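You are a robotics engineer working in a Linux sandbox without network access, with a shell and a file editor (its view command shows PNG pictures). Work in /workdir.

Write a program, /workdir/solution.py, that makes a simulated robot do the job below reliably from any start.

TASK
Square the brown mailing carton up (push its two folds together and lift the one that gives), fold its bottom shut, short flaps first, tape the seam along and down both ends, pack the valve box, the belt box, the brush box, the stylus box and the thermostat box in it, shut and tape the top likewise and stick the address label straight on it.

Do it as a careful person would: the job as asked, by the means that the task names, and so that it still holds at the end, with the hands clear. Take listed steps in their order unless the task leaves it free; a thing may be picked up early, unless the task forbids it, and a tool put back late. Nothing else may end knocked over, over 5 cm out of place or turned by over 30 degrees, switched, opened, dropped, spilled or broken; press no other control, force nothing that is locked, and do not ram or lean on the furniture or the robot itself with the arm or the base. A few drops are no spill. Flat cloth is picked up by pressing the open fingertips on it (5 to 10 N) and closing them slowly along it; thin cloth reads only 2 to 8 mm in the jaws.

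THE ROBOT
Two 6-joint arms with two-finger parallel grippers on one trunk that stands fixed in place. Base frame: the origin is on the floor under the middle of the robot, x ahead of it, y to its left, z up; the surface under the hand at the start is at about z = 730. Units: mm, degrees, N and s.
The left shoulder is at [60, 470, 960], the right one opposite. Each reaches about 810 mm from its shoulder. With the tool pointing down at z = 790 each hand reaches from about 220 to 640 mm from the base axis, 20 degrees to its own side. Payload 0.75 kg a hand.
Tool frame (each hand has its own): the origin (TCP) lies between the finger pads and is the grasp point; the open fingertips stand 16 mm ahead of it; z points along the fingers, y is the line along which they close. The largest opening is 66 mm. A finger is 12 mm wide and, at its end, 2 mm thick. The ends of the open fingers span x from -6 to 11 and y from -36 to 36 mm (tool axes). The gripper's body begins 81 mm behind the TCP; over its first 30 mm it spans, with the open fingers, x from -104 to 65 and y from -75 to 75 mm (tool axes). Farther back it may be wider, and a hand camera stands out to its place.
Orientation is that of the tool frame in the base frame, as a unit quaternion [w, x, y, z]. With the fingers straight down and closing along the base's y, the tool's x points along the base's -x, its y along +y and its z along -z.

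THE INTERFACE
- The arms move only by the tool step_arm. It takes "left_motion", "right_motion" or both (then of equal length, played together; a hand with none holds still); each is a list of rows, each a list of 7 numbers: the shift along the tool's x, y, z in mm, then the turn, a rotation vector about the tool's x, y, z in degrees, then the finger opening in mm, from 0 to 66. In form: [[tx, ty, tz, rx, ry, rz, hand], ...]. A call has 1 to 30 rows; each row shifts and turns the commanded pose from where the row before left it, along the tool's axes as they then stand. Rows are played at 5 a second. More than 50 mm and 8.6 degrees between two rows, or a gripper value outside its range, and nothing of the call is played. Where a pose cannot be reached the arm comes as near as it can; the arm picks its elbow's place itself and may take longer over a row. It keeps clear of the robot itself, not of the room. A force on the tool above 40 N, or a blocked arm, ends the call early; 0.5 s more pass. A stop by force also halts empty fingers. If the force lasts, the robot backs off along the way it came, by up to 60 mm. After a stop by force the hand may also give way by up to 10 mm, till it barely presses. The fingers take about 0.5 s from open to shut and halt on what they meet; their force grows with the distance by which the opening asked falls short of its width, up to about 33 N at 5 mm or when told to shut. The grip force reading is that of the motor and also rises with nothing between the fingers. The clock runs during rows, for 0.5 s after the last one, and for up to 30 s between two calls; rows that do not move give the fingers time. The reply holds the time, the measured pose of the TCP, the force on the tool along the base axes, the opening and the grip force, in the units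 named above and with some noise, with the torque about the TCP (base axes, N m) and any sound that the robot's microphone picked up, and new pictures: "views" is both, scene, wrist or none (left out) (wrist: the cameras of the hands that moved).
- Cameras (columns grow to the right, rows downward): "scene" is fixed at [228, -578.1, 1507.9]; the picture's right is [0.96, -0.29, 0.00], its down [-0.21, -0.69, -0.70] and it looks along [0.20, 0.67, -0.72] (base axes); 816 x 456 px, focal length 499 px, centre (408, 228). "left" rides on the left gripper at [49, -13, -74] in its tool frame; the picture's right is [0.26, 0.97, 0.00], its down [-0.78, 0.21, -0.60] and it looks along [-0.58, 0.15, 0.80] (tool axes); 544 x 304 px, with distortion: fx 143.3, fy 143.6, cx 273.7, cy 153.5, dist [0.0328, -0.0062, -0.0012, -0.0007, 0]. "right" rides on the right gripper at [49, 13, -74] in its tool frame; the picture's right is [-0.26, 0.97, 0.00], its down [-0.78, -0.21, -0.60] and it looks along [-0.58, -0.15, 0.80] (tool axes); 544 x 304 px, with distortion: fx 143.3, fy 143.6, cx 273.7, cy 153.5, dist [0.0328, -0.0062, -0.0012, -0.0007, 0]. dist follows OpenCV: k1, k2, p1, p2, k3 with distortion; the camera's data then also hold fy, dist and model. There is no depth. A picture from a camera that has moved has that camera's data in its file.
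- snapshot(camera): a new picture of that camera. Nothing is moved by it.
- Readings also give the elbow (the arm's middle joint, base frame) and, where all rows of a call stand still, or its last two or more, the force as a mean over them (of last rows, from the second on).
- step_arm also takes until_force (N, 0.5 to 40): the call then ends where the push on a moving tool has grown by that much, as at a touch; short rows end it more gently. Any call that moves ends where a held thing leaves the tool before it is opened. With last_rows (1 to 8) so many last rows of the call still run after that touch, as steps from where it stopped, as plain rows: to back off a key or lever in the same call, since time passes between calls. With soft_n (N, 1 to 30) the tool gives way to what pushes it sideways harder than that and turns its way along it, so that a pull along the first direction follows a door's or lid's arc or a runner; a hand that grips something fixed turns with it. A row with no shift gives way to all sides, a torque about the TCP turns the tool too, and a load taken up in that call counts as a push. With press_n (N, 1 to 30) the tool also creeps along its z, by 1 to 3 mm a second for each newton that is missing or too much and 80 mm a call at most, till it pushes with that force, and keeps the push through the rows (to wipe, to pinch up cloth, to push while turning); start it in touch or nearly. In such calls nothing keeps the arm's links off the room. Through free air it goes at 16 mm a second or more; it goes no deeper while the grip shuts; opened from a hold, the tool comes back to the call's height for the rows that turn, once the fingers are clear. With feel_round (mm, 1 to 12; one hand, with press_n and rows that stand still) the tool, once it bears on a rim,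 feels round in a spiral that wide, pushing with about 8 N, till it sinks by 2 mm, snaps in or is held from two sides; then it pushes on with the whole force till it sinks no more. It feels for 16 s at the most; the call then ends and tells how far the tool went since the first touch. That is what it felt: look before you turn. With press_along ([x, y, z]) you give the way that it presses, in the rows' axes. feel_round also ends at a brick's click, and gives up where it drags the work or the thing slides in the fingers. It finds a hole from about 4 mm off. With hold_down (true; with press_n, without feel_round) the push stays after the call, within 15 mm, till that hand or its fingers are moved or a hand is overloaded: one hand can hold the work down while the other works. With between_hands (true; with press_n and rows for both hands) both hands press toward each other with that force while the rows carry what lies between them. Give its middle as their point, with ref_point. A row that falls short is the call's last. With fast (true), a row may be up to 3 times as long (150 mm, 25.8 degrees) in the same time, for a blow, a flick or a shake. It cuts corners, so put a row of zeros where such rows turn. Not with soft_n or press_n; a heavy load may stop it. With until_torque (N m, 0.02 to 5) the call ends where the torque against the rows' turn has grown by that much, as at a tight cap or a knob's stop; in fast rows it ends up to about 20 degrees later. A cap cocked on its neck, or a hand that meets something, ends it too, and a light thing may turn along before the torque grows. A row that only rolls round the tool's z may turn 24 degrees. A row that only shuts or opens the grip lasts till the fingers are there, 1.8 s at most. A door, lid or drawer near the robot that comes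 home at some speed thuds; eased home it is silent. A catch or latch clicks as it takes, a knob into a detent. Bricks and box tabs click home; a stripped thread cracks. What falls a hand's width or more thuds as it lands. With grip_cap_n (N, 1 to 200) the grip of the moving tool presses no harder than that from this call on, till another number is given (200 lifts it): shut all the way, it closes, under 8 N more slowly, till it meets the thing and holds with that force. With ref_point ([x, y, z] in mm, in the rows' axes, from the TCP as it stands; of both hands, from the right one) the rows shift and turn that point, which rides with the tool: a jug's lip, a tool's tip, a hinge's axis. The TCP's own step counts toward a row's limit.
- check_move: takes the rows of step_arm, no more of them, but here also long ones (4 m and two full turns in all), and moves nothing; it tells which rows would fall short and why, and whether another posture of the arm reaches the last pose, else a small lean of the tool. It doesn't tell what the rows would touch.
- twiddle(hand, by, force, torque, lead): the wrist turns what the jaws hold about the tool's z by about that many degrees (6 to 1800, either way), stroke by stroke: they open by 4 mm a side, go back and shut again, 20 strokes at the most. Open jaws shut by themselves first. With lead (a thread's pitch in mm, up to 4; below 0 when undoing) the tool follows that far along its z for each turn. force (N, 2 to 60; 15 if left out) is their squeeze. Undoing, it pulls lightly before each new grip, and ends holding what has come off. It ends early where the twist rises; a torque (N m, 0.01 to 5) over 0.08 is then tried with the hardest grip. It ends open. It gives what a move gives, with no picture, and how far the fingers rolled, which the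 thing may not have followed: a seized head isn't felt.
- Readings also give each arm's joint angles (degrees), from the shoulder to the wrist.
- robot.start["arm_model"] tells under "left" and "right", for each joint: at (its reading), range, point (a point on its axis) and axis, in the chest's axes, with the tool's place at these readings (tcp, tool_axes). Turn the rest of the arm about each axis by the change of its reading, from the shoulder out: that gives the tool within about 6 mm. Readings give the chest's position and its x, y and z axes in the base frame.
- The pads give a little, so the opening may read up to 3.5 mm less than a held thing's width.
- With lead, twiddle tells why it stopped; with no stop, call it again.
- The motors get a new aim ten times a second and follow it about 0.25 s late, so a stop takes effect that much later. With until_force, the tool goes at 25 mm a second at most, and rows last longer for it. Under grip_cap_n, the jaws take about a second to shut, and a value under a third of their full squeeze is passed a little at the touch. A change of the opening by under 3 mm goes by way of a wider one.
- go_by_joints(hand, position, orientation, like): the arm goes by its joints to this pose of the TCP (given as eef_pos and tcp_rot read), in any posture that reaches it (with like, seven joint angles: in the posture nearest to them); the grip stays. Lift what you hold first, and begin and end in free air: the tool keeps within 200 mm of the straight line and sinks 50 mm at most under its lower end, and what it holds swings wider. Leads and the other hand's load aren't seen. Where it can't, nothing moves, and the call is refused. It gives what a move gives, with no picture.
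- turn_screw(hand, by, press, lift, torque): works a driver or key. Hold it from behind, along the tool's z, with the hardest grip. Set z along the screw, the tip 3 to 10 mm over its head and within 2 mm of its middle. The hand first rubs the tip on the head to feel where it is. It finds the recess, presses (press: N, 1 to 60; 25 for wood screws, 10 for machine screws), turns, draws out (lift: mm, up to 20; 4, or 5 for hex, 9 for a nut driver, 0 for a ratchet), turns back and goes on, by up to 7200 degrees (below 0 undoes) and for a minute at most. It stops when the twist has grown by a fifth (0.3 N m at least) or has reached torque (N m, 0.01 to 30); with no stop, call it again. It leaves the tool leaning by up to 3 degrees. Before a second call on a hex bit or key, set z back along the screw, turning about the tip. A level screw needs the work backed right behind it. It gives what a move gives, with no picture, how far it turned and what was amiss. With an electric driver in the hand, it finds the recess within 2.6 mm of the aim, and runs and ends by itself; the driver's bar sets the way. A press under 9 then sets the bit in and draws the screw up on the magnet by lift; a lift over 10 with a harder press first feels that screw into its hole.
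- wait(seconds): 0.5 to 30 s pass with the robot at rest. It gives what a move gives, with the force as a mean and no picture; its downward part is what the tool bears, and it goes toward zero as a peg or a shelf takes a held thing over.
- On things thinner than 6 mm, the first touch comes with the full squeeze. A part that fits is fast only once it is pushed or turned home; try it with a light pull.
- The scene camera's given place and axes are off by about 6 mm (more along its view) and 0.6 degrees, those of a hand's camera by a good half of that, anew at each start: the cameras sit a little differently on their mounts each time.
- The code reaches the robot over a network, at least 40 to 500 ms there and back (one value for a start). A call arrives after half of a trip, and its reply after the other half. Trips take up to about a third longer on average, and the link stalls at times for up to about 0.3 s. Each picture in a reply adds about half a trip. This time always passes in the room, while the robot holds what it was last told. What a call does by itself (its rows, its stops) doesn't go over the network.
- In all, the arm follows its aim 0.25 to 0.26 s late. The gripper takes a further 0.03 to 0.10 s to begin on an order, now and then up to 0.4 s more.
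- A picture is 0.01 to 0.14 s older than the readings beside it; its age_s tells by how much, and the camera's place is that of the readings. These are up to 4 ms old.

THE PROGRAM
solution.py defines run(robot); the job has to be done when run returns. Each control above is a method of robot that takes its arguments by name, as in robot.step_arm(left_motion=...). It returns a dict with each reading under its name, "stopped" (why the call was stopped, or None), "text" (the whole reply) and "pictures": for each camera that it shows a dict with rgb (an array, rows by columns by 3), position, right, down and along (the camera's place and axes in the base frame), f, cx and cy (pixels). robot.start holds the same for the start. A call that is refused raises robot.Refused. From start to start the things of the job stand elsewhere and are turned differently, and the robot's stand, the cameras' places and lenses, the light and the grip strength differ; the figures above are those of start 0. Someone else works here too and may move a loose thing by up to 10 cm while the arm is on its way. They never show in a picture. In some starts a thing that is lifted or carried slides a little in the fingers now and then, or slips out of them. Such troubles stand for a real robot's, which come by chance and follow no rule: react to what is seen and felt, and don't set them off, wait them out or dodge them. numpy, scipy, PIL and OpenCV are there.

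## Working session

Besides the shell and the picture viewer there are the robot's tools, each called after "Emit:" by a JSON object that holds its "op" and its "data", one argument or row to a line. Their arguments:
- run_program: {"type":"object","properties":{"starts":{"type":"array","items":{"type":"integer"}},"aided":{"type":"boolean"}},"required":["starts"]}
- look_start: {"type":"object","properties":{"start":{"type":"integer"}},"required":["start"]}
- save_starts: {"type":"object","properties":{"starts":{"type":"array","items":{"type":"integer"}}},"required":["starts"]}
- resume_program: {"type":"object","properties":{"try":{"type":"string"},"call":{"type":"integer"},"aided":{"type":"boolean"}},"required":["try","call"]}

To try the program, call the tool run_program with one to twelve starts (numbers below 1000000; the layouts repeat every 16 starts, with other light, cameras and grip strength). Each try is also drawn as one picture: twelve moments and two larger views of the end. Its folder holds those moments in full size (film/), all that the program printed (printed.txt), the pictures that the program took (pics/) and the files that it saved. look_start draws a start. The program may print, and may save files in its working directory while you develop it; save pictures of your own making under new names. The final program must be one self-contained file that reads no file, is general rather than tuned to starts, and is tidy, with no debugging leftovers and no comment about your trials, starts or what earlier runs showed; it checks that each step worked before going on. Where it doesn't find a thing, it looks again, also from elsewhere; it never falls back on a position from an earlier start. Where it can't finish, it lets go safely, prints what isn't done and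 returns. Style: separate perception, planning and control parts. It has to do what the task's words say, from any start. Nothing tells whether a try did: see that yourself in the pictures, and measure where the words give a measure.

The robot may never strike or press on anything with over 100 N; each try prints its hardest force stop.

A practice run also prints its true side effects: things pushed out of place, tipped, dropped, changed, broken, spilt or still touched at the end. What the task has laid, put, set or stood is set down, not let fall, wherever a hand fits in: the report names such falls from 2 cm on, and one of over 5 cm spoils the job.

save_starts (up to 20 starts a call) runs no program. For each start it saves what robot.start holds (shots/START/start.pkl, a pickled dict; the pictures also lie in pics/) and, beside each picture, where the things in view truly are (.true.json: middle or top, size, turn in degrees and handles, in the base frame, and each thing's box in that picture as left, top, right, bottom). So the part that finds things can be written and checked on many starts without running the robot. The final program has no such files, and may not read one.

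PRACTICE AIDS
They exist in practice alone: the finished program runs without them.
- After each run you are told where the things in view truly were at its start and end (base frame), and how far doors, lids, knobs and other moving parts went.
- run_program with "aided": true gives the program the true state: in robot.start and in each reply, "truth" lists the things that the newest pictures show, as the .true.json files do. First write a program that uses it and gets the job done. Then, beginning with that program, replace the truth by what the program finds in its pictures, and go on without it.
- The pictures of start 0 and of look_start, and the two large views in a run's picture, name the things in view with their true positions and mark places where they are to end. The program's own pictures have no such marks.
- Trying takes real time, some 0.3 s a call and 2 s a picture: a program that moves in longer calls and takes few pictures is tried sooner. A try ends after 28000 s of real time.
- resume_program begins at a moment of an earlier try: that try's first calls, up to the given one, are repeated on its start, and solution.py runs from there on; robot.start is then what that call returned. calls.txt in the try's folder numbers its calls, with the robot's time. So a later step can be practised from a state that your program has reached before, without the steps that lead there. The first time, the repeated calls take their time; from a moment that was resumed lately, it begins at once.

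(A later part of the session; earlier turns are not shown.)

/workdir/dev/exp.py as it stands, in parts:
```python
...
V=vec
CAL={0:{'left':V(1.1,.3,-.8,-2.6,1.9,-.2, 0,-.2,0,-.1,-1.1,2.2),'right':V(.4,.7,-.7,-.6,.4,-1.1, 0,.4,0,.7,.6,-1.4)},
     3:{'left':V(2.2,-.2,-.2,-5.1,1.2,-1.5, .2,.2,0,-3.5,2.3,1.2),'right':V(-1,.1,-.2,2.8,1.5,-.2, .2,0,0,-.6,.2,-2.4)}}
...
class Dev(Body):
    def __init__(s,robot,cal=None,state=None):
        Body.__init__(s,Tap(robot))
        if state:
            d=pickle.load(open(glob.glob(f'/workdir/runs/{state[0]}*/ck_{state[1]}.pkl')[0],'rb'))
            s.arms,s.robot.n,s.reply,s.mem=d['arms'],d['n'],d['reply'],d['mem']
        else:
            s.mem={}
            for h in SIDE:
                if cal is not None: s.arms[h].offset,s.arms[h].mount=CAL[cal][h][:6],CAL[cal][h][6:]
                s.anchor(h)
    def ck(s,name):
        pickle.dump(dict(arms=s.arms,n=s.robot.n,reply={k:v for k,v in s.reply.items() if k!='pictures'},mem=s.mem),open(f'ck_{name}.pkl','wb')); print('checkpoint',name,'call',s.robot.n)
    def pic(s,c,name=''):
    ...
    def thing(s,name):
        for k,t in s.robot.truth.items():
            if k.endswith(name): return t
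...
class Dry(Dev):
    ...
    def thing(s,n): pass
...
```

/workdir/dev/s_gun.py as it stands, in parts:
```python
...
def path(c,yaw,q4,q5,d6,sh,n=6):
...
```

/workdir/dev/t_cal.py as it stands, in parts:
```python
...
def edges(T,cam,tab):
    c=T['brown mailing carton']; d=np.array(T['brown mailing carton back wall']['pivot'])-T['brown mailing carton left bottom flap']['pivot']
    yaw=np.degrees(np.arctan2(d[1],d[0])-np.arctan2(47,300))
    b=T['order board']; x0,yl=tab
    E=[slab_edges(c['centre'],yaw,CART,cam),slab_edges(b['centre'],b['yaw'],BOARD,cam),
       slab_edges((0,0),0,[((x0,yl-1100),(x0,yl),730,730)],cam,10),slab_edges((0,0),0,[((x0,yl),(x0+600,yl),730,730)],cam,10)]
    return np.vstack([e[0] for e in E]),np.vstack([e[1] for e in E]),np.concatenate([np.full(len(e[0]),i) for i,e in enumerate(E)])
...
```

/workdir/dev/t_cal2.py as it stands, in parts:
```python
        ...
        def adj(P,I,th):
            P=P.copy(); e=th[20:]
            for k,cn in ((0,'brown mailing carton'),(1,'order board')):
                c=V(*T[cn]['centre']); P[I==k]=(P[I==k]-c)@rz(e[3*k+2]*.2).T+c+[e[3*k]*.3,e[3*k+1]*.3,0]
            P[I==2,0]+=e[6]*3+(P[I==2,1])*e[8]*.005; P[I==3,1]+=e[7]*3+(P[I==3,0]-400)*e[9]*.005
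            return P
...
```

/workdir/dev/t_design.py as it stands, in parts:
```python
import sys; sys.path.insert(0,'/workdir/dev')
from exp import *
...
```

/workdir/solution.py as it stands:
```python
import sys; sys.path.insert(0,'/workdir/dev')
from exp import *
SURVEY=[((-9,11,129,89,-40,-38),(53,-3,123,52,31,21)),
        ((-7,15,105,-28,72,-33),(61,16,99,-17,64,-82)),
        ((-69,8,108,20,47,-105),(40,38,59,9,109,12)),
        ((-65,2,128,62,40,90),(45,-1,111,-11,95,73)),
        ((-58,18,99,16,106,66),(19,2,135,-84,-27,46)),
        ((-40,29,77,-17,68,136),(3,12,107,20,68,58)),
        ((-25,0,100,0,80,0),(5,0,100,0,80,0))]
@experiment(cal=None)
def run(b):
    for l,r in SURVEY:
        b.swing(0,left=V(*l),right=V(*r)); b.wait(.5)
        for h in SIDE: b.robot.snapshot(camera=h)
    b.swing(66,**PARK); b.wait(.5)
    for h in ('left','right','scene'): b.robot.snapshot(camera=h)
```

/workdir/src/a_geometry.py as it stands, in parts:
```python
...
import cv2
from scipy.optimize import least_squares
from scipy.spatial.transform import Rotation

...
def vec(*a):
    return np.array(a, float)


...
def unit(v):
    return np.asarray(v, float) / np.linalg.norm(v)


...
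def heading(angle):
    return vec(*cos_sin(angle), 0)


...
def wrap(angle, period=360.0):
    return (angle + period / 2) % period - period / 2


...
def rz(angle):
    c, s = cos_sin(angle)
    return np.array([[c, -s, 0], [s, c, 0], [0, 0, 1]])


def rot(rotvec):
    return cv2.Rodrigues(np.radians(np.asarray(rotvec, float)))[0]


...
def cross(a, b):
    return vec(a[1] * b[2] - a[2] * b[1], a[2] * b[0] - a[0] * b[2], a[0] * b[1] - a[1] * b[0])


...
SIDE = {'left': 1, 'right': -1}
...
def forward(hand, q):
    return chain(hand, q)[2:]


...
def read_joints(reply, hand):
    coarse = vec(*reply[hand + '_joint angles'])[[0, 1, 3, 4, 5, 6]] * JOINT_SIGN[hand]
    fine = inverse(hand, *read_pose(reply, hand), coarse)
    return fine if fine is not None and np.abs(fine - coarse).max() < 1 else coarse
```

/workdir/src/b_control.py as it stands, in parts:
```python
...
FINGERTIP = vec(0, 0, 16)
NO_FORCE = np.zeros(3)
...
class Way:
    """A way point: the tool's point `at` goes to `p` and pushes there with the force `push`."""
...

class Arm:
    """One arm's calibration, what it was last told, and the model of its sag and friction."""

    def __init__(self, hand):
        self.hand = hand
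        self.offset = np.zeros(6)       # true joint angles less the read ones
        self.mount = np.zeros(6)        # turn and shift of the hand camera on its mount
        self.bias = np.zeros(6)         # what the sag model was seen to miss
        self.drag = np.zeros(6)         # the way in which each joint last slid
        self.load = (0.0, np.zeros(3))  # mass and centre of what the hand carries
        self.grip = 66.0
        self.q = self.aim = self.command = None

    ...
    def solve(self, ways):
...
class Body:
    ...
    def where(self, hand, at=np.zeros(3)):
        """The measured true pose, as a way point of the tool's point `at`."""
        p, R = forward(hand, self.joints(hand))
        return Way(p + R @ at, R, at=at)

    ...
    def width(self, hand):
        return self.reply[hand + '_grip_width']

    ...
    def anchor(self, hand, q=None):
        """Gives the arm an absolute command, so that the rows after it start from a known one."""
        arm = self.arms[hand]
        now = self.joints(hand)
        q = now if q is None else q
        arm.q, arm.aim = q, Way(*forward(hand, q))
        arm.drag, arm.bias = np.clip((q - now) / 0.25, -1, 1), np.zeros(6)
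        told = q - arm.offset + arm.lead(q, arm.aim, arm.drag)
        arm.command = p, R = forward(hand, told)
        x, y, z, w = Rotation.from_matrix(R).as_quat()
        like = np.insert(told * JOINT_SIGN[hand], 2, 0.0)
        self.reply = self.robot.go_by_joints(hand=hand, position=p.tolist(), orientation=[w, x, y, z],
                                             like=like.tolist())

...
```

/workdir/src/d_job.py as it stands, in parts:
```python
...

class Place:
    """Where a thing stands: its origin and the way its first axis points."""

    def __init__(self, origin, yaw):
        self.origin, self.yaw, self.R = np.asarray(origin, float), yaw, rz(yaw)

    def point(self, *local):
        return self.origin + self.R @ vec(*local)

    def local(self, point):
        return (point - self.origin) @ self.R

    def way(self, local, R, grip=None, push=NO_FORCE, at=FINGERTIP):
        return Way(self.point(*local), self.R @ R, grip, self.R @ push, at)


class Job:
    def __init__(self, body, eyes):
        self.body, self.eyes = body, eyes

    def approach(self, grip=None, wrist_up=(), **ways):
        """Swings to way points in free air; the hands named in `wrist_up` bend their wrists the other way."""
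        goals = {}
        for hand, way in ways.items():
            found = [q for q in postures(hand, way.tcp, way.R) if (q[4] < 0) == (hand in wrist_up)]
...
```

View /workdir/viz/m.png

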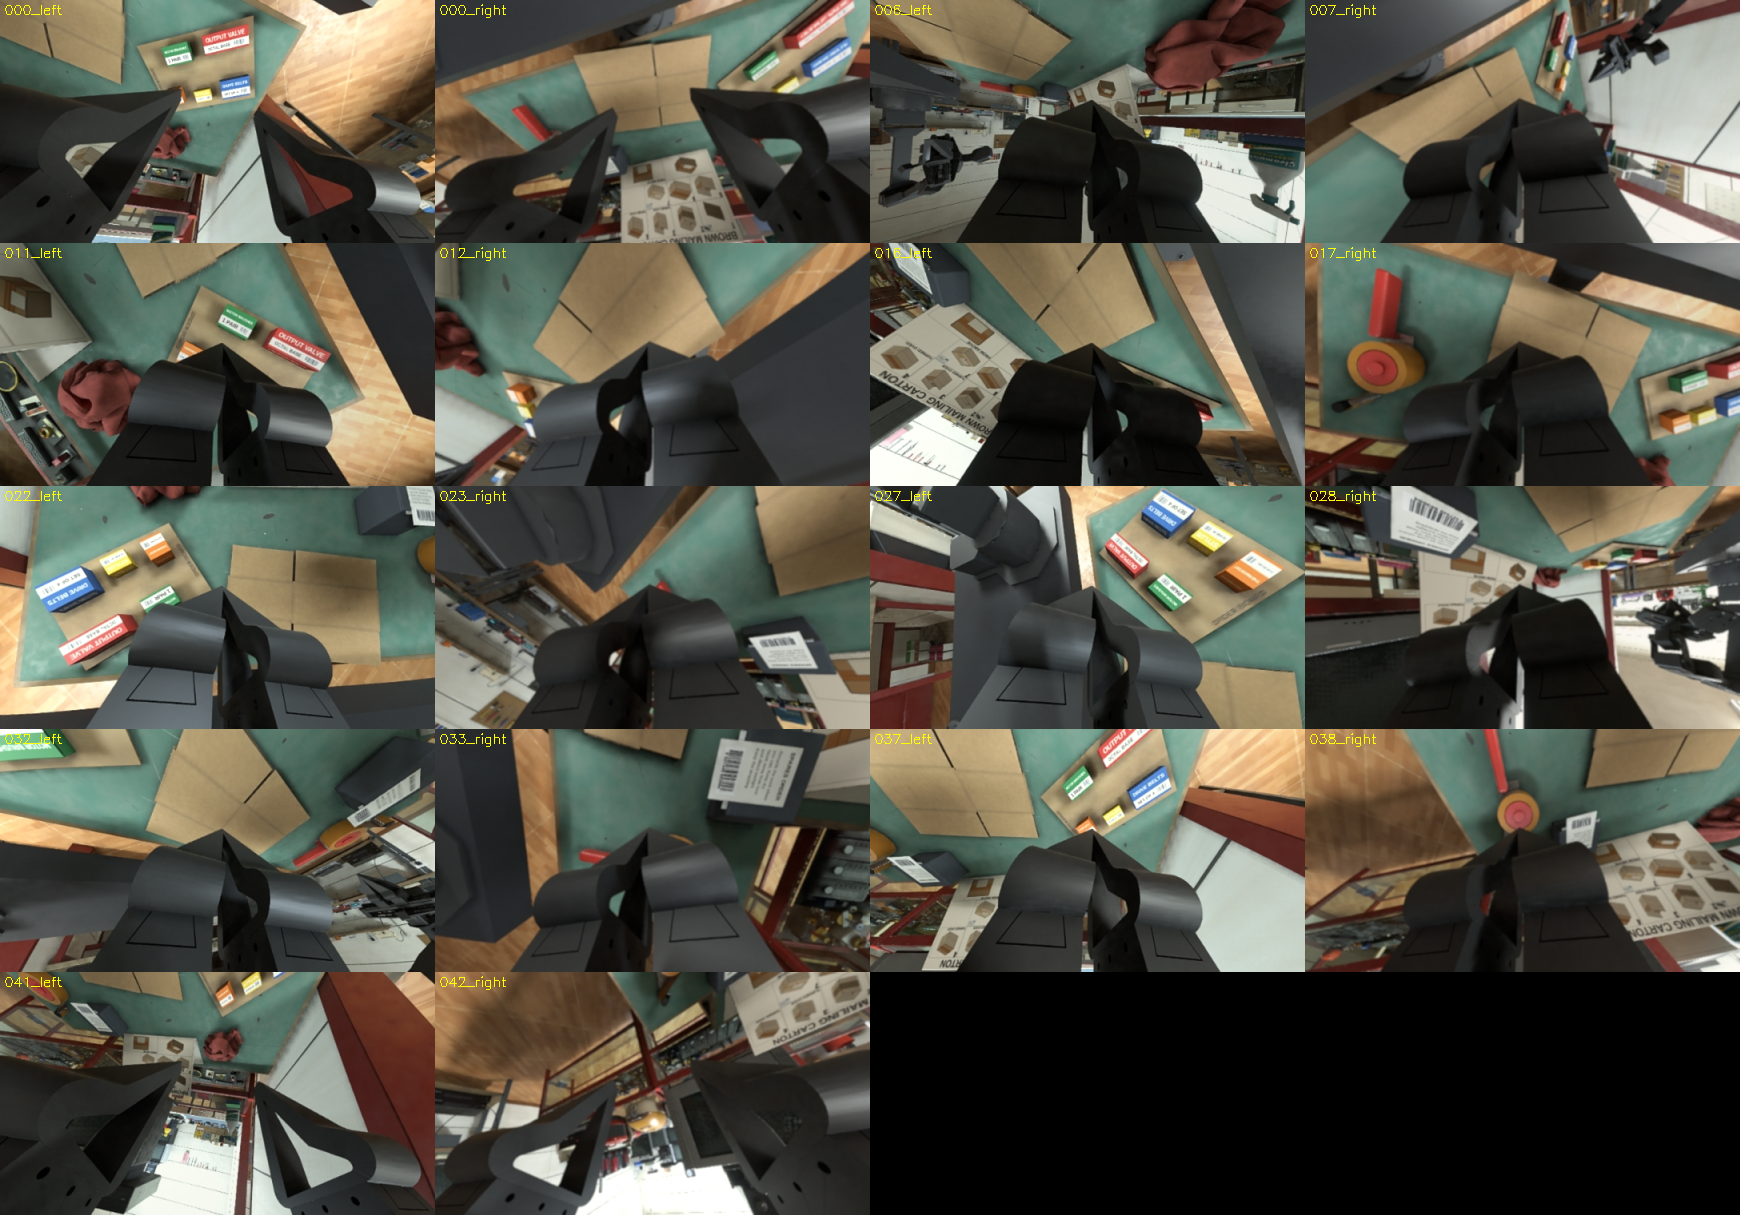

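```bash
cd /workdir; python3 - <<'E'
import re
s=open('src/a_geometry.py').read()
s=s.replace("from scipy.optimize import least_squares\n","from scipy.spatial import ConvexHull\n")
d=open('src/d_job.py').read()
i=d.index('class Place:'); j=d.index('class Job:')
d=d[:i]+d[j:]
open('src/d_job.py','w').write(d)
b=open('src/b_control.py').read()
b=b.replace("class Arm:",'''class Place:
    """Where a thing stands: its origin and the way its first axis points."""

    def __init__(self, origin, yaw):
        self.origin, self.yaw, self.R = np.asarray(origin, float), float(yaw), rz(yaw)

    def point(self, *local):
        return self.origin + self.R @ vec(*local)

    def local(self, point):
        return (point - self.origin) @ self.R

    def shifted(self, *local, turn=0.0):
        return Place(self.point(*local), self.yaw + turn)

    def gap(self, other, radius=100.0):
        """By how much a point `radius` from the origin differs, at most, between the two places."""
        return np.linalg.norm((self.origin - other.origin)[:2]) + radius * abs(np.radians(wrap(self.yaw - other.yaw)))

    def way(self, local, R, grip=None, push=NO_FORCE, at=FINGERTIP):
        return Way(self.point(*local), self.R @ R, grip, self.R @ push, at)


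class Arm:''')
b=b.replace("        self.mount = np.zeros(6)        # turn and shift of the hand camera on its mount\n","")
open('src/b_control.py','w').write(b); open('src/a_geometry.py','w').write(s)
e=open('dev/exp.py').read()
e=e.replace("s.arms[h].offset,s.arms[h].mount=CAL[cal][h][:6],CAL[cal][h][6:]","s.arms[h].offset=CAL[cal][h][:6]")
open('dev/exp.py','w').write(e)
E
cat > src/c1_vision.py <<'E'
# ======================================================================================
# Perception, part 1: solid models of the things are fitted to their outlines in the pictures
# ======================================================================================

TABLE_Z = 730.0
TABLE_CHROMA = vec(-0.45, -0.10)
# Colours as ellipses in (log red / green, log blue / green): the centre and the half axes.
PAINTS = {'table': (-0.45, -0.10, 0.30, 0.35), 'card': (0.25, -0.50, 0.30, 0.38)}
FINGER = np.array([(x, y, z) for z, xs, ys in ((18, (-7, 12), (-1, 4)), (-30, (-12, 21), (-1, 22)), (-45, (-12, 27), (-1, 26)),
                                               (-64, (-12, 31), (-1, 20))) for x in xs for y in ys], float)
RIG_SPREAD = {'left': [4] * 6 + [0.35] * 3 + [3] * 3, 'right': [4] * 6 + [0.35] * 3 + [3] * 3, 'scene': [0.6] * 3 + [7] * 3}


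def sample(image, pixels):
    """The image's values at an array of pixel places; zero outside it."""
    flat = pixels.reshape(-1, 2).astype(np.float32)
    padded = np.resize(flat, (-(-len(flat) // 1024), 1024, 2))
    values = cv2.remap(image, padded, None, cv2.INTER_LINEAR)
    return values.reshape(-1, *image.shape[2:])[:len(flat)].reshape(*pixels.shape[:-1], *image.shape[2:])


class View:
    """One picture and its camera. A `rig` corrects the joint readings and the camera's mount."""

    def __init__(self, camera, picture, reply):
        self.camera, self.maps, self.cast = camera, {}, np.zeros(2)
        self.rgb = cv2.GaussianBlur(picture['rgb'].astype(np.float32), (0, 0), 0.7)
        self.focal, self.centre = vec(picture['f'], picture.get('fy', picture['f'])), vec(picture['cx'], picture['cy'])
        self.lens = picture.get('dist', np.zeros(5))
        self.mount = vec(*picture['position']), np.array([picture['right'], picture['down'], picture['along']]).T
        self.clear = np.ones(self.rgb.shape[:2], np.float32)
        if camera in SIDE:
            self.q = read_joints(reply, camera)
            tcp, R = forward(camera, self.q)
            self.mount = (self.mount[0] - tcp) @ R, R.T @ self.mount[1]
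            for side in (1, -1):
                finger = (FINGER + reply[camera + '_grip_width'] / 2 * Y) * (1, side, 1)
                hull = cv2.convexHull(self.project(finger, self.mount).astype(np.int32))
                cv2.fillConvexPoly(self.clear, hull, 0)
            self.clear = cv2.erode(self.clear, np.ones((9, 9), np.uint8))
        self.pose = self.pose_with(np.zeros(12))

    def pose_with(self, rig):
        p, R = self.mount[0] + rig[-3:], rot(rig[-6:-3]) @ self.mount[1]
        if self.camera in SIDE:
            tcp, tool = forward(self.camera, self.q + rig[:6])
            return tcp + tool @ p, tool @ R
        return p, R

    def project(self, points, pose=None):
        p, R = pose or self.pose
        local = (points - p) @ R
        flat = local[..., :2] / np.maximum(local[..., 2:], 1e-3)
        x, y = np.moveaxis(np.clip(flat, -3, 3), -1, 0)
        k1, k2, p1, p2 = self.lens[:4]
        r2 = np.minimum(x * x + y * y, 6)
        scale = 1 + k1 * r2 + k2 * r2 * r2 + 2 * p1 * y + 2 * p2 * x
        return np.stack([x * scale + p2 * r2, y * scale + p1 * r2], -1) * self.focal + self.centre

    def chroma(self):
        level = np.log(self.rgb + 6)
        return level[..., [0, 2]] - level[..., [1]] - self.cast

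    def paint(self, name):
        """A map that is 1 where the picture has this colour, -1 where it has another and 0 where it can't tell."""
        if name not in self.maps:
            a, b, wide, high = PAINTS[name]
            away = np.linalg.norm((self.chroma() - (a, b)) / (wide, high), axis=2)
            self.maps[name] = (np.clip(3 * (1 - away), -1, 1) * self.clear).astype(np.float32)
        return self.maps[name]


def block(us, vs, zs):
    return np.array([(u, v, z) for u in us for v in vs for z in zs], float)


class Shape:
    """A thing as convex solids of one colour. `loose` solids show where parts of unsure place may be."""

    def __init__(self, paint, solids, loose=(), step=8.0):
        self.paint, self.step = paint, step
        self.solids = [ConvexHull(s) for s in solids]
        self.covers = self.solids + [ConvexHull(s) for s in loose]

    def hides(self, eye, points):
        """Whether the rays from the eye through these points meet the thing."""
        met = np.zeros(len(points), bool)
        for hull in self.covers:
            slope, height = (points - eye) @ hull.equations[:, :3].T, hull.equations @ np.append(eye, 1)
            reach = -height / np.where(np.abs(slope) < 1e-9, 1e-9, slope)
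            met |= np.where(slope < 0, reach, 0).max(1) < np.where(slope >= 0, reach, np.inf).min(1)
        return met

    def outline(self, eye, step):
        """Points on the outline as seen from the eye, with the outward direction and the edge's own."""
        rows = []
        for hull in self.solids:
            facing = hull.equations @ np.append(eye, 1) > 0
            for face, corner in zip(*np.nonzero(facing[:, None] & ~facing[hull.neighbors])):
                a, b = hull.points[np.delete(hull.simplices[face], corner)]
                out = unit(cross(b - a, a - eye))
                out *= np.sign(out @ (a - hull.points.mean(0)))
                count = round(np.linalg.norm(b - a) / step)
                rows += [(a + (b - a) * (i + 0.5) / count, out, unit(b - a)) for i in range(count)]
        rows = np.array(rows).reshape(-1, 3, 3)
        return rows[~self.hides(eye, rows[:, 0] + 0.3 * rows[:, 1]) & ~self.hides(eye, rows[:, 0] + 4 * rows[:, 1])]


def search(views, shape, guess, reach, turn, step):
    """The place, on a grid about the guess, at which the shape's outline has its colour inside and not outside."""
    span = np.arange(-np.ceil(reach / step), np.ceil(reach / step) + 1) * step
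    shifts = np.stack(np.meshgrid(span, span, [0.0]), -1).reshape(-1, 1, 3)
    radius = max(np.linalg.norm(hull.points[:, :2], axis=1).max() for hull in shape.solids)
    best = (-np.inf, guess)
    for yaw in guess.yaw + np.linspace(-turn, turn, 2 * int(np.ceil(np.radians(turn) * radius / step / 1.5)) + 1):
        place, score = Place(guess.origin, yaw), np.zeros(len(shifts))
        for view in views:
            rows = shape.outline(place.local(view.pose[0]), max(2.5 * step, shape.step)) @ place.R.T
            if len(rows):
                inside, outside = (sample(view.paint(shape.paint), view.project(place.origin + rows[:, 0] + way * rows[:, 1] + shifts))
                                   for way in (-step, step))
                score += (np.minimum(inside, -outside) + 0.25 * (inside - outside)).sum(1)
        best = max(best, (score.max(), Place(place.origin + shifts[score.argmax(), 0], yaw)), key=lambda b: b[0])
    return best[1]


def edges(view, shape, place, window):
    """For the outline's points in view: the point, the pixel of the edge found near it, the normal, and whether one was."""
    rows = shape.outline(place.local(view.pose[0]), shape.step)
    points, out, along = np.moveaxis(rows @ place.R.T, 1, 0)
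    pixels = view.project(place.origin + points)
    seen = sample(view.clear, pixels) > 0.99
    if not seen.any():
        return np.zeros((0, 3)), np.zeros((0, 2)), np.zeros((0, 2)), seen[seen]
    points, out, along, pixels = place.origin + points[seen], out[seen], along[seen], pixels[seen]
    normals = (view.project(points + along) - pixels) @ np.array([[0, 1], [-1, 0]])
    normals /= np.linalg.norm(normals, axis=1, keepdims=True) + 1e-9
    normals *= np.sign(((view.project(points + out) - pixels) * normals).sum(1, keepdims=True))
    steps = np.arange(-window - 3, window + 3.1, 0.5)
    line = pixels[:, None] + steps[:, None] * normals[:, None]
    colour, paint = sample(view.rgb, line), sample(view.paint(shape.paint), line)
    slope = np.linalg.norm(colour[:, 2:] - colour[:, :-2], axis=2)[:, 4:-4]
    fits = np.minimum(paint[:, :-10], -paint[:, 10:])
    peak = (slope[:, 1:-1] >= slope[:, :-2]) & (slope[:, 1:-1] > slope[:, 2:])
    merit = peak * np.sqrt(slope[:, 1:-1]) * fits[:, 1:-1] / (1 + (steps[6:-6] / window) ** 2)
    row, k = np.arange(len(pixels)), merit.argmax(1) + 1
    before, top, after = slope[row, k - 1], slope[row, k], slope[row, k + 1]
    offset = steps[5:-5][k] + np.clip(0.25 * (before - after) / (before - 2 * top + after - 1e-6), -0.5, 0.5)
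    return rows[seen, 0], pixels + offset[:, None] * normals, normals, (merit.max(1) > 0) & (fits[row, k] > 0.2)


def fit(views, things, windows, rigs=None):
    """Moves the places in `things`, a dict of shape: place, onto the pictures' edges; and the cameras' rigs too if given."""
    shapes, cameras = list(things), list(rigs or ())
    ends = np.cumsum([3 * len(shapes)] + [len(rigs[camera]) for camera in cameras])
    spread = np.concatenate([[60, 60, 20] * len(shapes)] + [RIG_SPREAD[camera] for camera in cameras])
    for window in windows:
        normal, pull = np.diag(spread ** -2.0), np.zeros(len(spread))
        pull[ends[0]:] = -np.concatenate([[]] + [rigs[camera] for camera in cameras]) / spread[ends[0]:] ** 2
        for view in views:
            nudged = [view.pose_with(rigs[view.camera] + 0.01 * e) for e in np.eye(len(rigs[view.camera]))] if rigs else []
            for k, shape in enumerate(shapes):
                place = things[shape]
                local, pixels, normals, found = edges(view, shape, place, window)
                if not found.any():
                    continue
                arms, pixels, normals = local[found] @ place.R.T, pixels[found], normals[found]

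                def miss(shift=0.0, pose=None):
                    return ((view.project(place.origin + arms + shift, pose) - pixels) * normals).sum(1)

                now, slopes = miss(), np.zeros((len(arms), len(spread)))
                for j, shift in enumerate((X, Y, np.radians(np.cross(Z, arms)))):
                    slopes[:, 3 * k + j] = (miss(0.01 * shift) - now) / 0.01
                for j, pose in enumerate(nudged):
                    slopes[:, ends[cameras.index(view.camera)] + j] = (miss(pose=pose) - now) / 0.01
                weight = 0.2 / (1 + (4 * now / max(window, 3)) ** 2)
                normal += slopes.T @ (weight[:, None] * slopes)
                pull -= slopes.T @ (weight * now)
        step = np.linalg.solve(normal, pull)
        for k, shape in enumerate(shapes):
            things[shape] = Place(things[shape].origin + (*step[3 * k:3 * k + 2], 0), things[shape].yaw + step[3 * k + 2])
        for camera, start, end in zip(cameras, ends, ends[1:]):
            rigs[camera] += step[start:end]
        for view in views if rigs else ():
            view.pose = view.pose_with(rigs[view.camera])
    return np.sqrt(np.diag(np.linalg.inv(normal)))


def agreement(views, shape, place, window=2):
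    """The share of the outline in view that lies on an edge of the right colour, and how many points do."""
    found = np.concatenate([edges(view, shape, place, window)[3] for view in views])
    return found.sum() / max(len(found), 1), found.sum()


def disc(centre, radius, zs):
    return np.array([vec(*centre, z) + radius * heading(a) for a in range(0, 360, 20) for z in zs])


TABLE = Shape('table', [block((0, 700), (-1170, 0), (-0.2, 0))], step=16)
BOARD = Shape('card', [block((-100, 100), (-150, 150), (0, 9))])
FLAT = Shape('card', [block((-190, 190), (-50, 50), (2, 8)), block((-188, 27), (-131.5, 131.5), (0, 3.5)),
                      block((-27, 188), (-131.5, 131.5), (7, 12.5))])
E
cat > dev/data.py <<'E'
import sys; sys.path.insert(0,'/workdir/dev')
from exp import *
def load(run):
    L=pickle.load(open(glob.glob(f'/workdir/runs/{run}/log.pkl')[0],'rb')); views=[]; T={}; last=None
    for r in L:
        if 'left_eef_pos' in r: last=r
        for t in r.get('truth',[]): T.setdefault(t['name'],t)
        for c,p in r.get('pictures',{}).items():
            v=View(c,p,last); v.n=r['n']; v.raw=p['rgb']; v.truth={t['name']:t for t in r.get('truth',[])}; views.append(v)
    return views,T
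def flat_truth(T):
    d=V(*T['brown mailing carton back wall']['pivot']); t=T.get('brown mailing carton') or T['brown mailing carton inside']
    return Place(V(*(d-190*heading(t['yaw']))[:2],730),t['yaw'])
def draw(v,things,window=2,scale=1):
    im=v.raw[...,::-1].copy(); im[(v.clear==0)]//=2; im[(v.clear==0),0]+=40
    im=cv2.resize(im,None,fx=scale,fy=scale,interpolation=cv2.INTER_CUBIC)
    for s,p in things.items():
        l,px,n,f=edges(v,s,p,window)
        for u,ok in zip(v.project(p.origin+l@p.R.T),f): cv2.circle(im,tuple(int(round(x)) for x in (u+.5)*scale-.5),1,(255,255,0) if ok else (0,0,255),-1)
    return im
def sheet(ims,cols=3,scale=1,out='/workdir/viz/m.png'):
    h,w=ims[0].shape[:2]; ims=[cv2.resize(i,(int(w*scale),int(h*scale)),interpolation=cv2.INTER_AREA) for i in ims]
    while len(ims)%cols: ims.append(ims[0]*0)
    cv2.imwrite(out,np.vstack([np.hstack(ims[i:i+cols]) for i in range(0,len(ims),cols)]))
E
cat > dev/t_survey.py <<'E'
from data import *
import time
for s in map(int,sys.argv[1:]):
    views,T=load(f'05[67]_start{s}'); t0=time.time()
    views=views[3:-3]+views[-1:]
    th={FLAT:search(views,FLAT,Place(V(400,-40,730),-92),140,40,22),BOARD:search(views,BOARD,Place(V(440,370,730),0),130,90,20),TABLE:search(views,TABLE,Place(V(240,567,730),0),110,0,20)}
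    t1=time.time(); rigs={c:np.zeros(len(x)) for c,x in RIG_SPREAD.items()}
    sd=fit(views,th,(20,16,12,8,6,4,3,2,2),rigs)
    f=flat_truth(T); b=T['order board']
    print(s,'%.1f %.1f'%(t1-t0,time.time()-t1),'flat',th[FLAT].origin[:2]-f.origin[:2],round(th[FLAT].yaw-f.yaw,1),'board',th[BOARD].origin[:2]-b['centre'][:2],round(wrap(th[BOARD].yaw-b['yaw'],180),1),'table',th[TABLE].origin[:2],round(th[TABLE].yaw,2),[int(100*agreement(views,k,p)[0]) for k,p in th.items()])
    if len(sys.argv)<4: print(rigs); sheet([draw(v,th) for v in views[:9]+views[-3:]])
    pickle.dump((rigs,[(p.origin,p.yaw) for p in th.values()]),open(f'/workdir/dev/rig{s}.pkl','wb'))
E
cd dev; python3 t_survey.py 3 0
```

```text
3 0.6 1.1 flat [-3.5 -0.8] 0.4 board [-74.9 116.9] -72.4 table [207.8 511. ] 0.17 [87, 5, 44]
{'left': array([ 1.9, -0.5,  0.2, -5.3,  1. , -1.7,  0.2,  0.2, -0. , -3.1,  3. , -0.7]), 'right': array([-0.8, -0.5,  0.3,  2.6,  1.3, -0.5, -0.1,  0. ,  0. , -1.2, -1.9, -1.3]), 'scene': array([  0.2,  -0.1,  -0. ,  -2.3, -12.5,   3.2])}
0 0.6 1.1 flat [2.5 0.7] 0.4 board [-0.1  1.5] 0.6 table [210.6 563.1] 0.4 [89, 61, 46]
{'left': array([ 1.3, -0. , -0.7, -2.7,  1.8, -0.3,  0.1,  0. ,  0. , -1.2,  0. ,  1.1]), 'right': array([ 0.3,  0.7, -1. , -0.8,  0.4, -1.2, -0.3,  0.3,  0. ,  1.1, -1.6, -1. ]), 'scene': array([  0.2,   0.2,   0.4,   1.2, -10.8,   7.4])}
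```

View /workdir/viz/m.png

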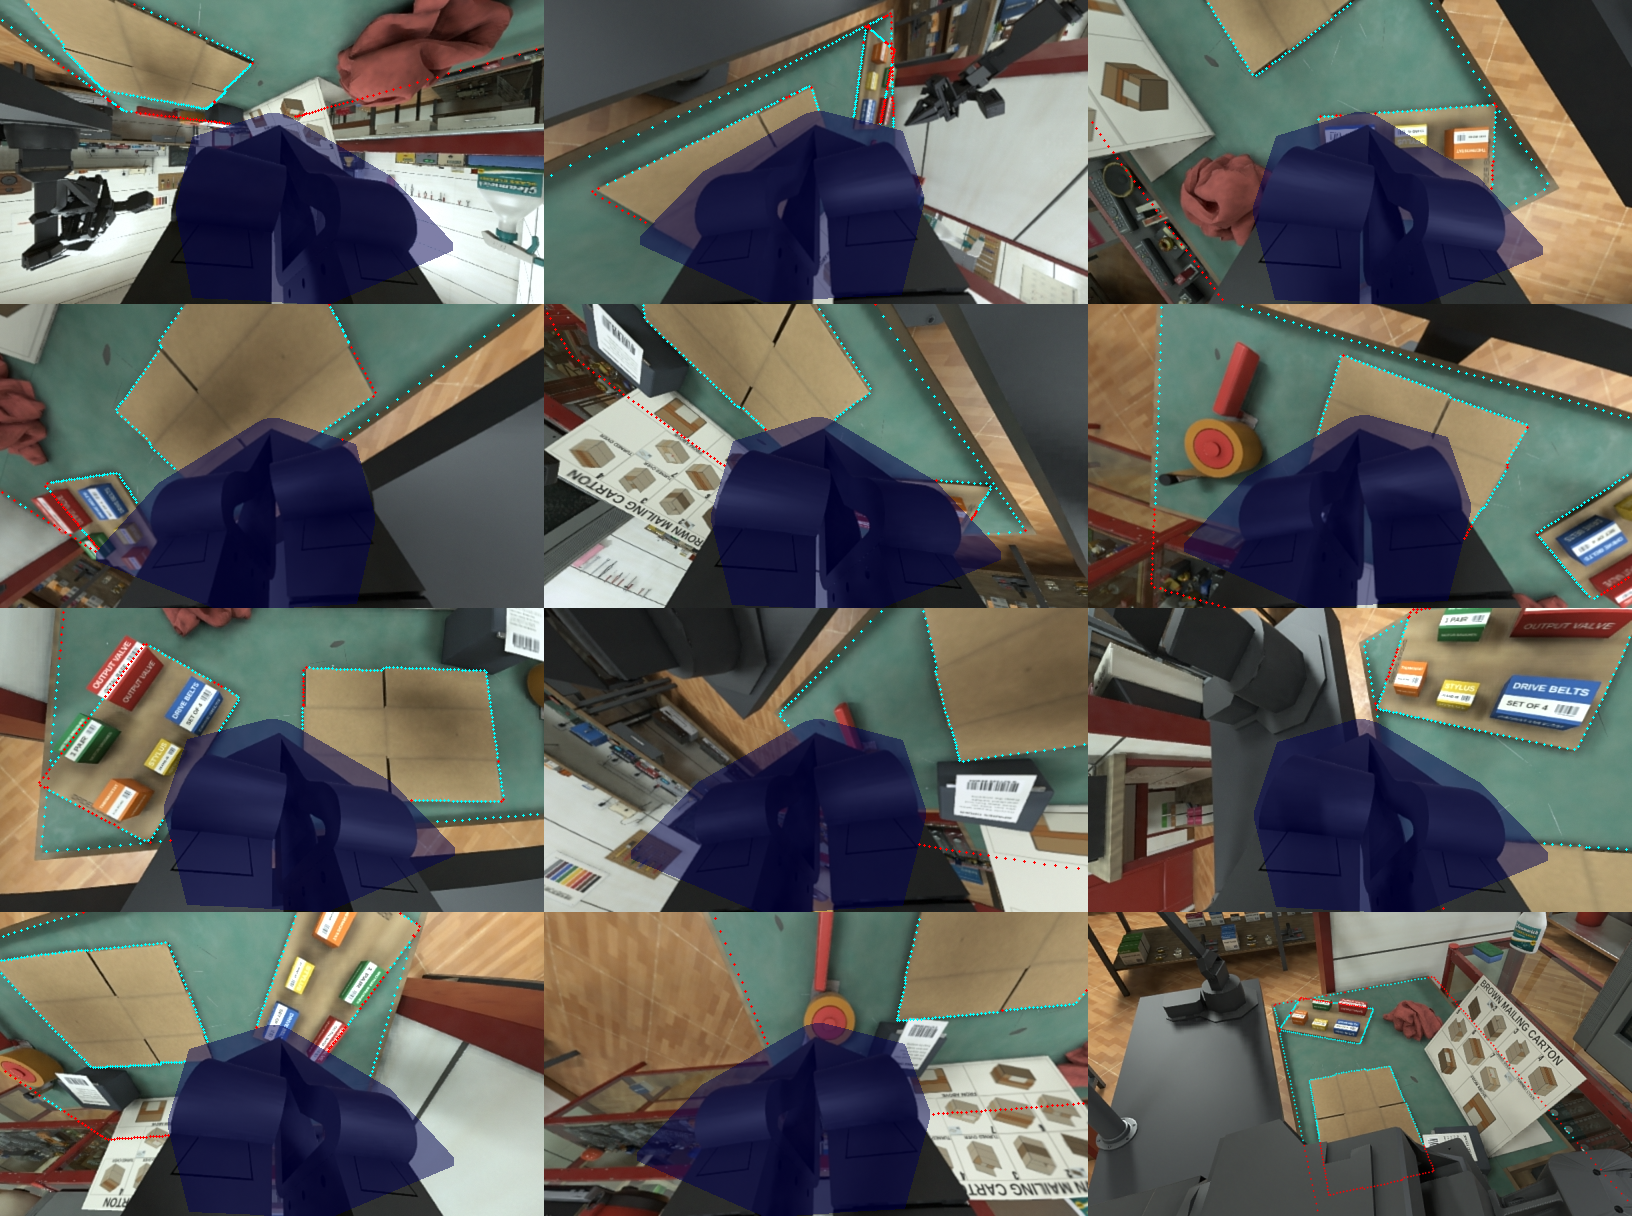

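```bash
cd /workdir; python3 - <<'E'
s=open('src/c1_vision.py').read()
a=s.index('FINGER ='); b=s.index('RIG_SPREAD')
s=s[:a]+'''FINGER = np.array([(x, y, z) for z, xs, ys in ((17, (-6, 11), (0, 3)), (-30, (-12, 18), (0, 18)), (-45, (-12, 25), (0, 23)),
                                               (-78, (-20, 26), (0, 22))) for x in xs for y in ys], float)
'''+s[b:]
open('src/c1_vision.py','w').write(s)
E
cat > dev/t_survey.py <<'E'
from data import *
import time
ST={}
def stat(name,v,P):
    px=v.project(P); ok=sample(v.clear,px)>.99
    if ok.sum()>5 and np.linalg.norm(P.mean(0)-v.pose[0])<(450 if v.camera!='scene' else 2000): ST.setdefault((name,s,v.camera),[]).append(np.c_[sample(v.chroma().astype(np.float32),px[ok]),sample(v.rgb,px[ok]).max(1)])
def grid(us,vs,z): return block(np.linspace(*us,9),np.linspace(*vs,9),[z])
for s in map(int,sys.argv[1:]):
    views,T=load(f'05[67]_start{s}'); t0=time.time()
    views=views[3:-3]+views[-1:]
    th={FLAT:search(views,FLAT,Place(V(400,-40,730),-92),140,40,22),TABLE:search(views,TABLE,Place(V(240,567,730),0),110,0,20)}
    rigs={c:np.zeros(len(x)) for c,x in RIG_SPREAD.items()}
    fit(views,th,(20,16,12,8,6,4),rigs)
    th[BOARD]=search(views,BOARD,Place(V(440,370,730),0),130,90,12)
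    sd=fit(views,th,(8,5,3,2,2),rigs)
    f=flat_truth(T); b=T['order board']
    print(s,'%.1f'%(time.time()-t0),'flat',th[FLAT].origin[:2]-f.origin[:2],round(th[FLAT].yaw-f.yaw,1),'board',th[BOARD].origin[:2]-b['centre'][:2],round(wrap(th[BOARD].yaw-b['yaw'],180),1),'table',th[TABLE].origin[:2],round(th[TABLE].yaw,2),[int(100*agreement(views,k,p)[0]) for k,p in th.items()],rigs['left'][:6],rigs['right'][:6])
    if len(sys.argv)<4: print(rigs); sheet([draw(v,th) for v in views[:9]+views[-3:]])
    pickle.dump((rigs,[(p.origin,p.yaw) for p in th.values()]),open(f'/workdir/dev/rig{s}.pkl','wb'))
    for v in views:
        tr=lambda t,P:P@rz(t['yaw']).T+t['centre']
        stat('card',v,grid((-170,170),(-110,110),10)@f.R.T+f.origin); stat('table',v,grid((-20,20),(-20,20),0)+th[TABLE].point(60,-1000,0)); stat('table',v,grid((-20,20),(-20,20),0)+th[TABLE].point(420,-480,0));stat('board',v,tr(b,grid((-12,5),(-120,120),5)))
        stat('label',v,tr(T['address label'],grid((-30,30),(-50,50),0)))
        for n,sz in BOXES.items():
            if v.camera!='scene': stat(n,v,tr(T[n+' box'],np.vstack([grid((-sz[0]*.4,sz[0]*.4),(k*sz[1]*.15,k*sz[1]*.4),sz[2]/2) for k in(1,-1)])))
        g=T.get('red tape gun')
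        if g: stat('handle',v,tr(g,grid((-130,-50),(-23,-12),5))); stat('roll',v,tr(g,np.array([V(38,11,20)+43*heading(a) for a in range(0,360,10)])))
pickle.dump(ST,open('/workdir/dev/st.pkl','wb'))
E
cd dev; python3 t_survey.py $(seq 0 15); python3 - <<'E'
import pickle,numpy as np,cv2
ST=pickle.load(open('st.pkl','rb'))
col=dict(card=(60,120,170),table=(120,160,60),board=(0,60,120),label=(128,128,128),valve=(0,0,255),belt=(255,0,0),brush=(0,200,0),stylus=(0,220,220),thermostat=(0,140,255),handle=(200,0,200),roll=(0,0,0))
im=np.full((800,1600,3),255,np.uint8)
for k in range(2):
  for g in np.arange(-2,2.1,.5):
    cv2.line(im,(int(k*800+350+g*230),0),(int(k*800+350+g*230),800),(220,220,220)); cv2.line(im,(k*800,int(280-g*230)),(k*800+800,int(280-g*230)),(220,220,220))
  for (n,s,c),v in ST.items():
    v=np.vstack(v); t=ST.get(('card',s,c))
    if k and not t: continue
    d=np.median(np.vstack(t),0)[:2]-[.25,-.5] if k else 0
    for p in v[np.random.randint(len(v),size=25)]:
        a,b=p[:2]-d; cv2.circle(im,(int(k*800+350+a*230),int(280-b*230)),1,col[n],-1)
cv2.imwrite('/workdir/viz/m.png',im)
for n in('card','table'): 
    M=np.array([np.median(np.vstack(v),0) for k,v in ST.items() if k[0]==n]); print(n,M.mean(0).round(2),M.std(0).round(2),M.min(0).round(2),M.max(0).round(2))
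E
```

```text
0 2.6 flat [2.3 0.7] 0.4 board [-0.2  1.6] 0.6 table [210.3 563. ] 0.41 [89, 48, 60] [ 1.3 -0.  -0.6 -2.7  1.8 -0.3] [ 0.3  0.7 -1.  -0.8  0.4 -1.2]
1 2.6 flat [3.2 6.3] 0.6 board [-0.6  8.8] 0.8 table [308.1 612.5] 0.66 [88, 55, 70] [-1.7  0.3  0.1  7.  -0.   0.8] [ 0.5  0.2 -0.2  0.5 -2.1  2.9]
2 2.7 flat [-4.6  1.3] -0.1 board [-6.5  1.5] -0.3 table [168.  564.7] -0.53 [88, 33, 59] [-0.7  0.2  0.3  2.   0.4  0.9] [-1.3  0.  -0.3  3.6  2.3 -0.4]
3 2.6 flat [-3.8 -2.1] 0.2 board [-4. -2.] -0.2 table [208.7 510.4] 0.01 [87, 45, 42] [ 1.8 -0.5  0.2 -5.3  1.  -1.7] [-1.  -0.6  0.4  2.8  1.4 -0.4]
4 2.5 flat [-2.7  2.9] 0.1 board [-6.6  3.6] 0.2 table [204.7 563.2] 0.47 [79, 45, 47] [ 1.2 -0.6  1.  -2.   1.  -3.7] [-1.2 -1.   1.3  5.7 -1.5  0.1]
5 2.5 flat [ 2.8 -4.8] -1.5 board [ 8.8 -3.7] -1.1 table [221.9 511.3] -0.81 [93, 42, 53] [-0.5 -0.  -0.4 -0.7 -1.4 -0.2] [-0.8  0.   0.3 -0.4  0.5  2.3]
6 2.6 flat [ 2.1 -5.6] -0.5 board [ 7.3 -5.6] -0.6 table [271.4 559.6] -0.68 [88, 48, 74] [ 0.3 -0.4 -0.  -3.1 -2.   0.9] [-0.8  0.3 -0.2 -0.   0.9 -0.6]
7 2.6 flat [ 2.  -4.5] -1.0 board [ 9.7 -4.3] -0.8 table [321.6 607.6] -0.77 [87, 57, 62] [-1.7  0.   0.   2.8 -2.1 -2.6] [-1.5 -0.2  0.5  2.   1.1 -2.6]
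8 2.5 flat [-5.  -3.4] -0.0 board [-0.5 -3.4] -0.1 table [260.6 561. ] -0.27 [91, 48, 69] [-0.  -0.  -0.2 -1.   0.7  2.3] [ 0.8  0.4 -0.  -3.7  1.1  3.6]
9 2.5 flat [ 0.7 -4.8] -1.3 board [ 9.6 -2.8] -1.0 table [224.5 557.7] -1.17 [90, 50, 66] [-2.4  0.3 -0.4  4.  -3.  -1.5] [-2.  -0.7  1.   2.8  0.8 -0.6]
10 2.7 flat [3.8 1.1] -0.5 board [6.4 1.2] -0.7 table [319.3 605.5] -0.5 [39, 58, 24] [-1.1 -0.1  0.1  1.6 -2.   0.3] [-1.2  0.4 -0.9  1.8  2.5  0.7]
11 2.6 flat [ 2.9 -0.3] -0.5 board [3.1 1.4] 0.2 table [213.4 510.6] -0.0 [79, 25, 50] [-2.   0.4 -0.4  5.  -1.   0.7] [ 0.7  0.6 -0.8 -2.3  0.4  0.6]
12 2.6 flat [-6.4 -1.4] 0.3 board [-2.8  1.9] -0.8 table [159. 559.] 0.05 [73, 36, 29] [ 0.3 -0.2  0.3 -1.1  1.2  1.2] [-0.3 -0.3  0.7  0.9  0.8 -0.8]
13 2.5 flat [-7.5  1.1] 0.3 board [-6.4  2. ] 0.3 table [304.7 560.4] 0.1 [86, 48, 51] [ 0.2 -0.2  0.4  0.1  1.6  1. ] [ 0.1 -0.7  1.1  0.   0.1  1.2]
14 2.5 flat [ 2.7 -3.6] -0.8 board [ 7.5 -2.1] -0.5 table [220.7 560.4] -0.59 [89, 45, 46] [-1.1  0.3 -0.6  1.9 -1.6  0.6] [-0.1  0.1  0.3 -1.4  0.2 -0.9]
15 2.5 flat [ 0.3 -2.5] -0.5 board [ 1.2 -2.8] -0.3 table [163.3 560.6] -0.07 [79, 31, 69] [ 0.5 -0.5  0.3 -2.5 -0.8 -4. ] [-1.4 -0.4  0.6  3.9  0.2 -1.2]
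card [ 1.4000e-01 -2.8000e-01  1.6081e+02] [ 0.04  0.06 22.87] [-3.000e-02 -3.400e-01  9.977e+01] [ 2.4000e-01 -1.0000e-02  2.1593e+02]
table [-2.3000e-01 -9.0000e-02  1.1091e+02] [8.000e-02 3.000e-02 3.117e+01] [-0.32 -0.15 36.47] [ 3.0000e-02 -1.0000e-02  1.8794e+02]
```

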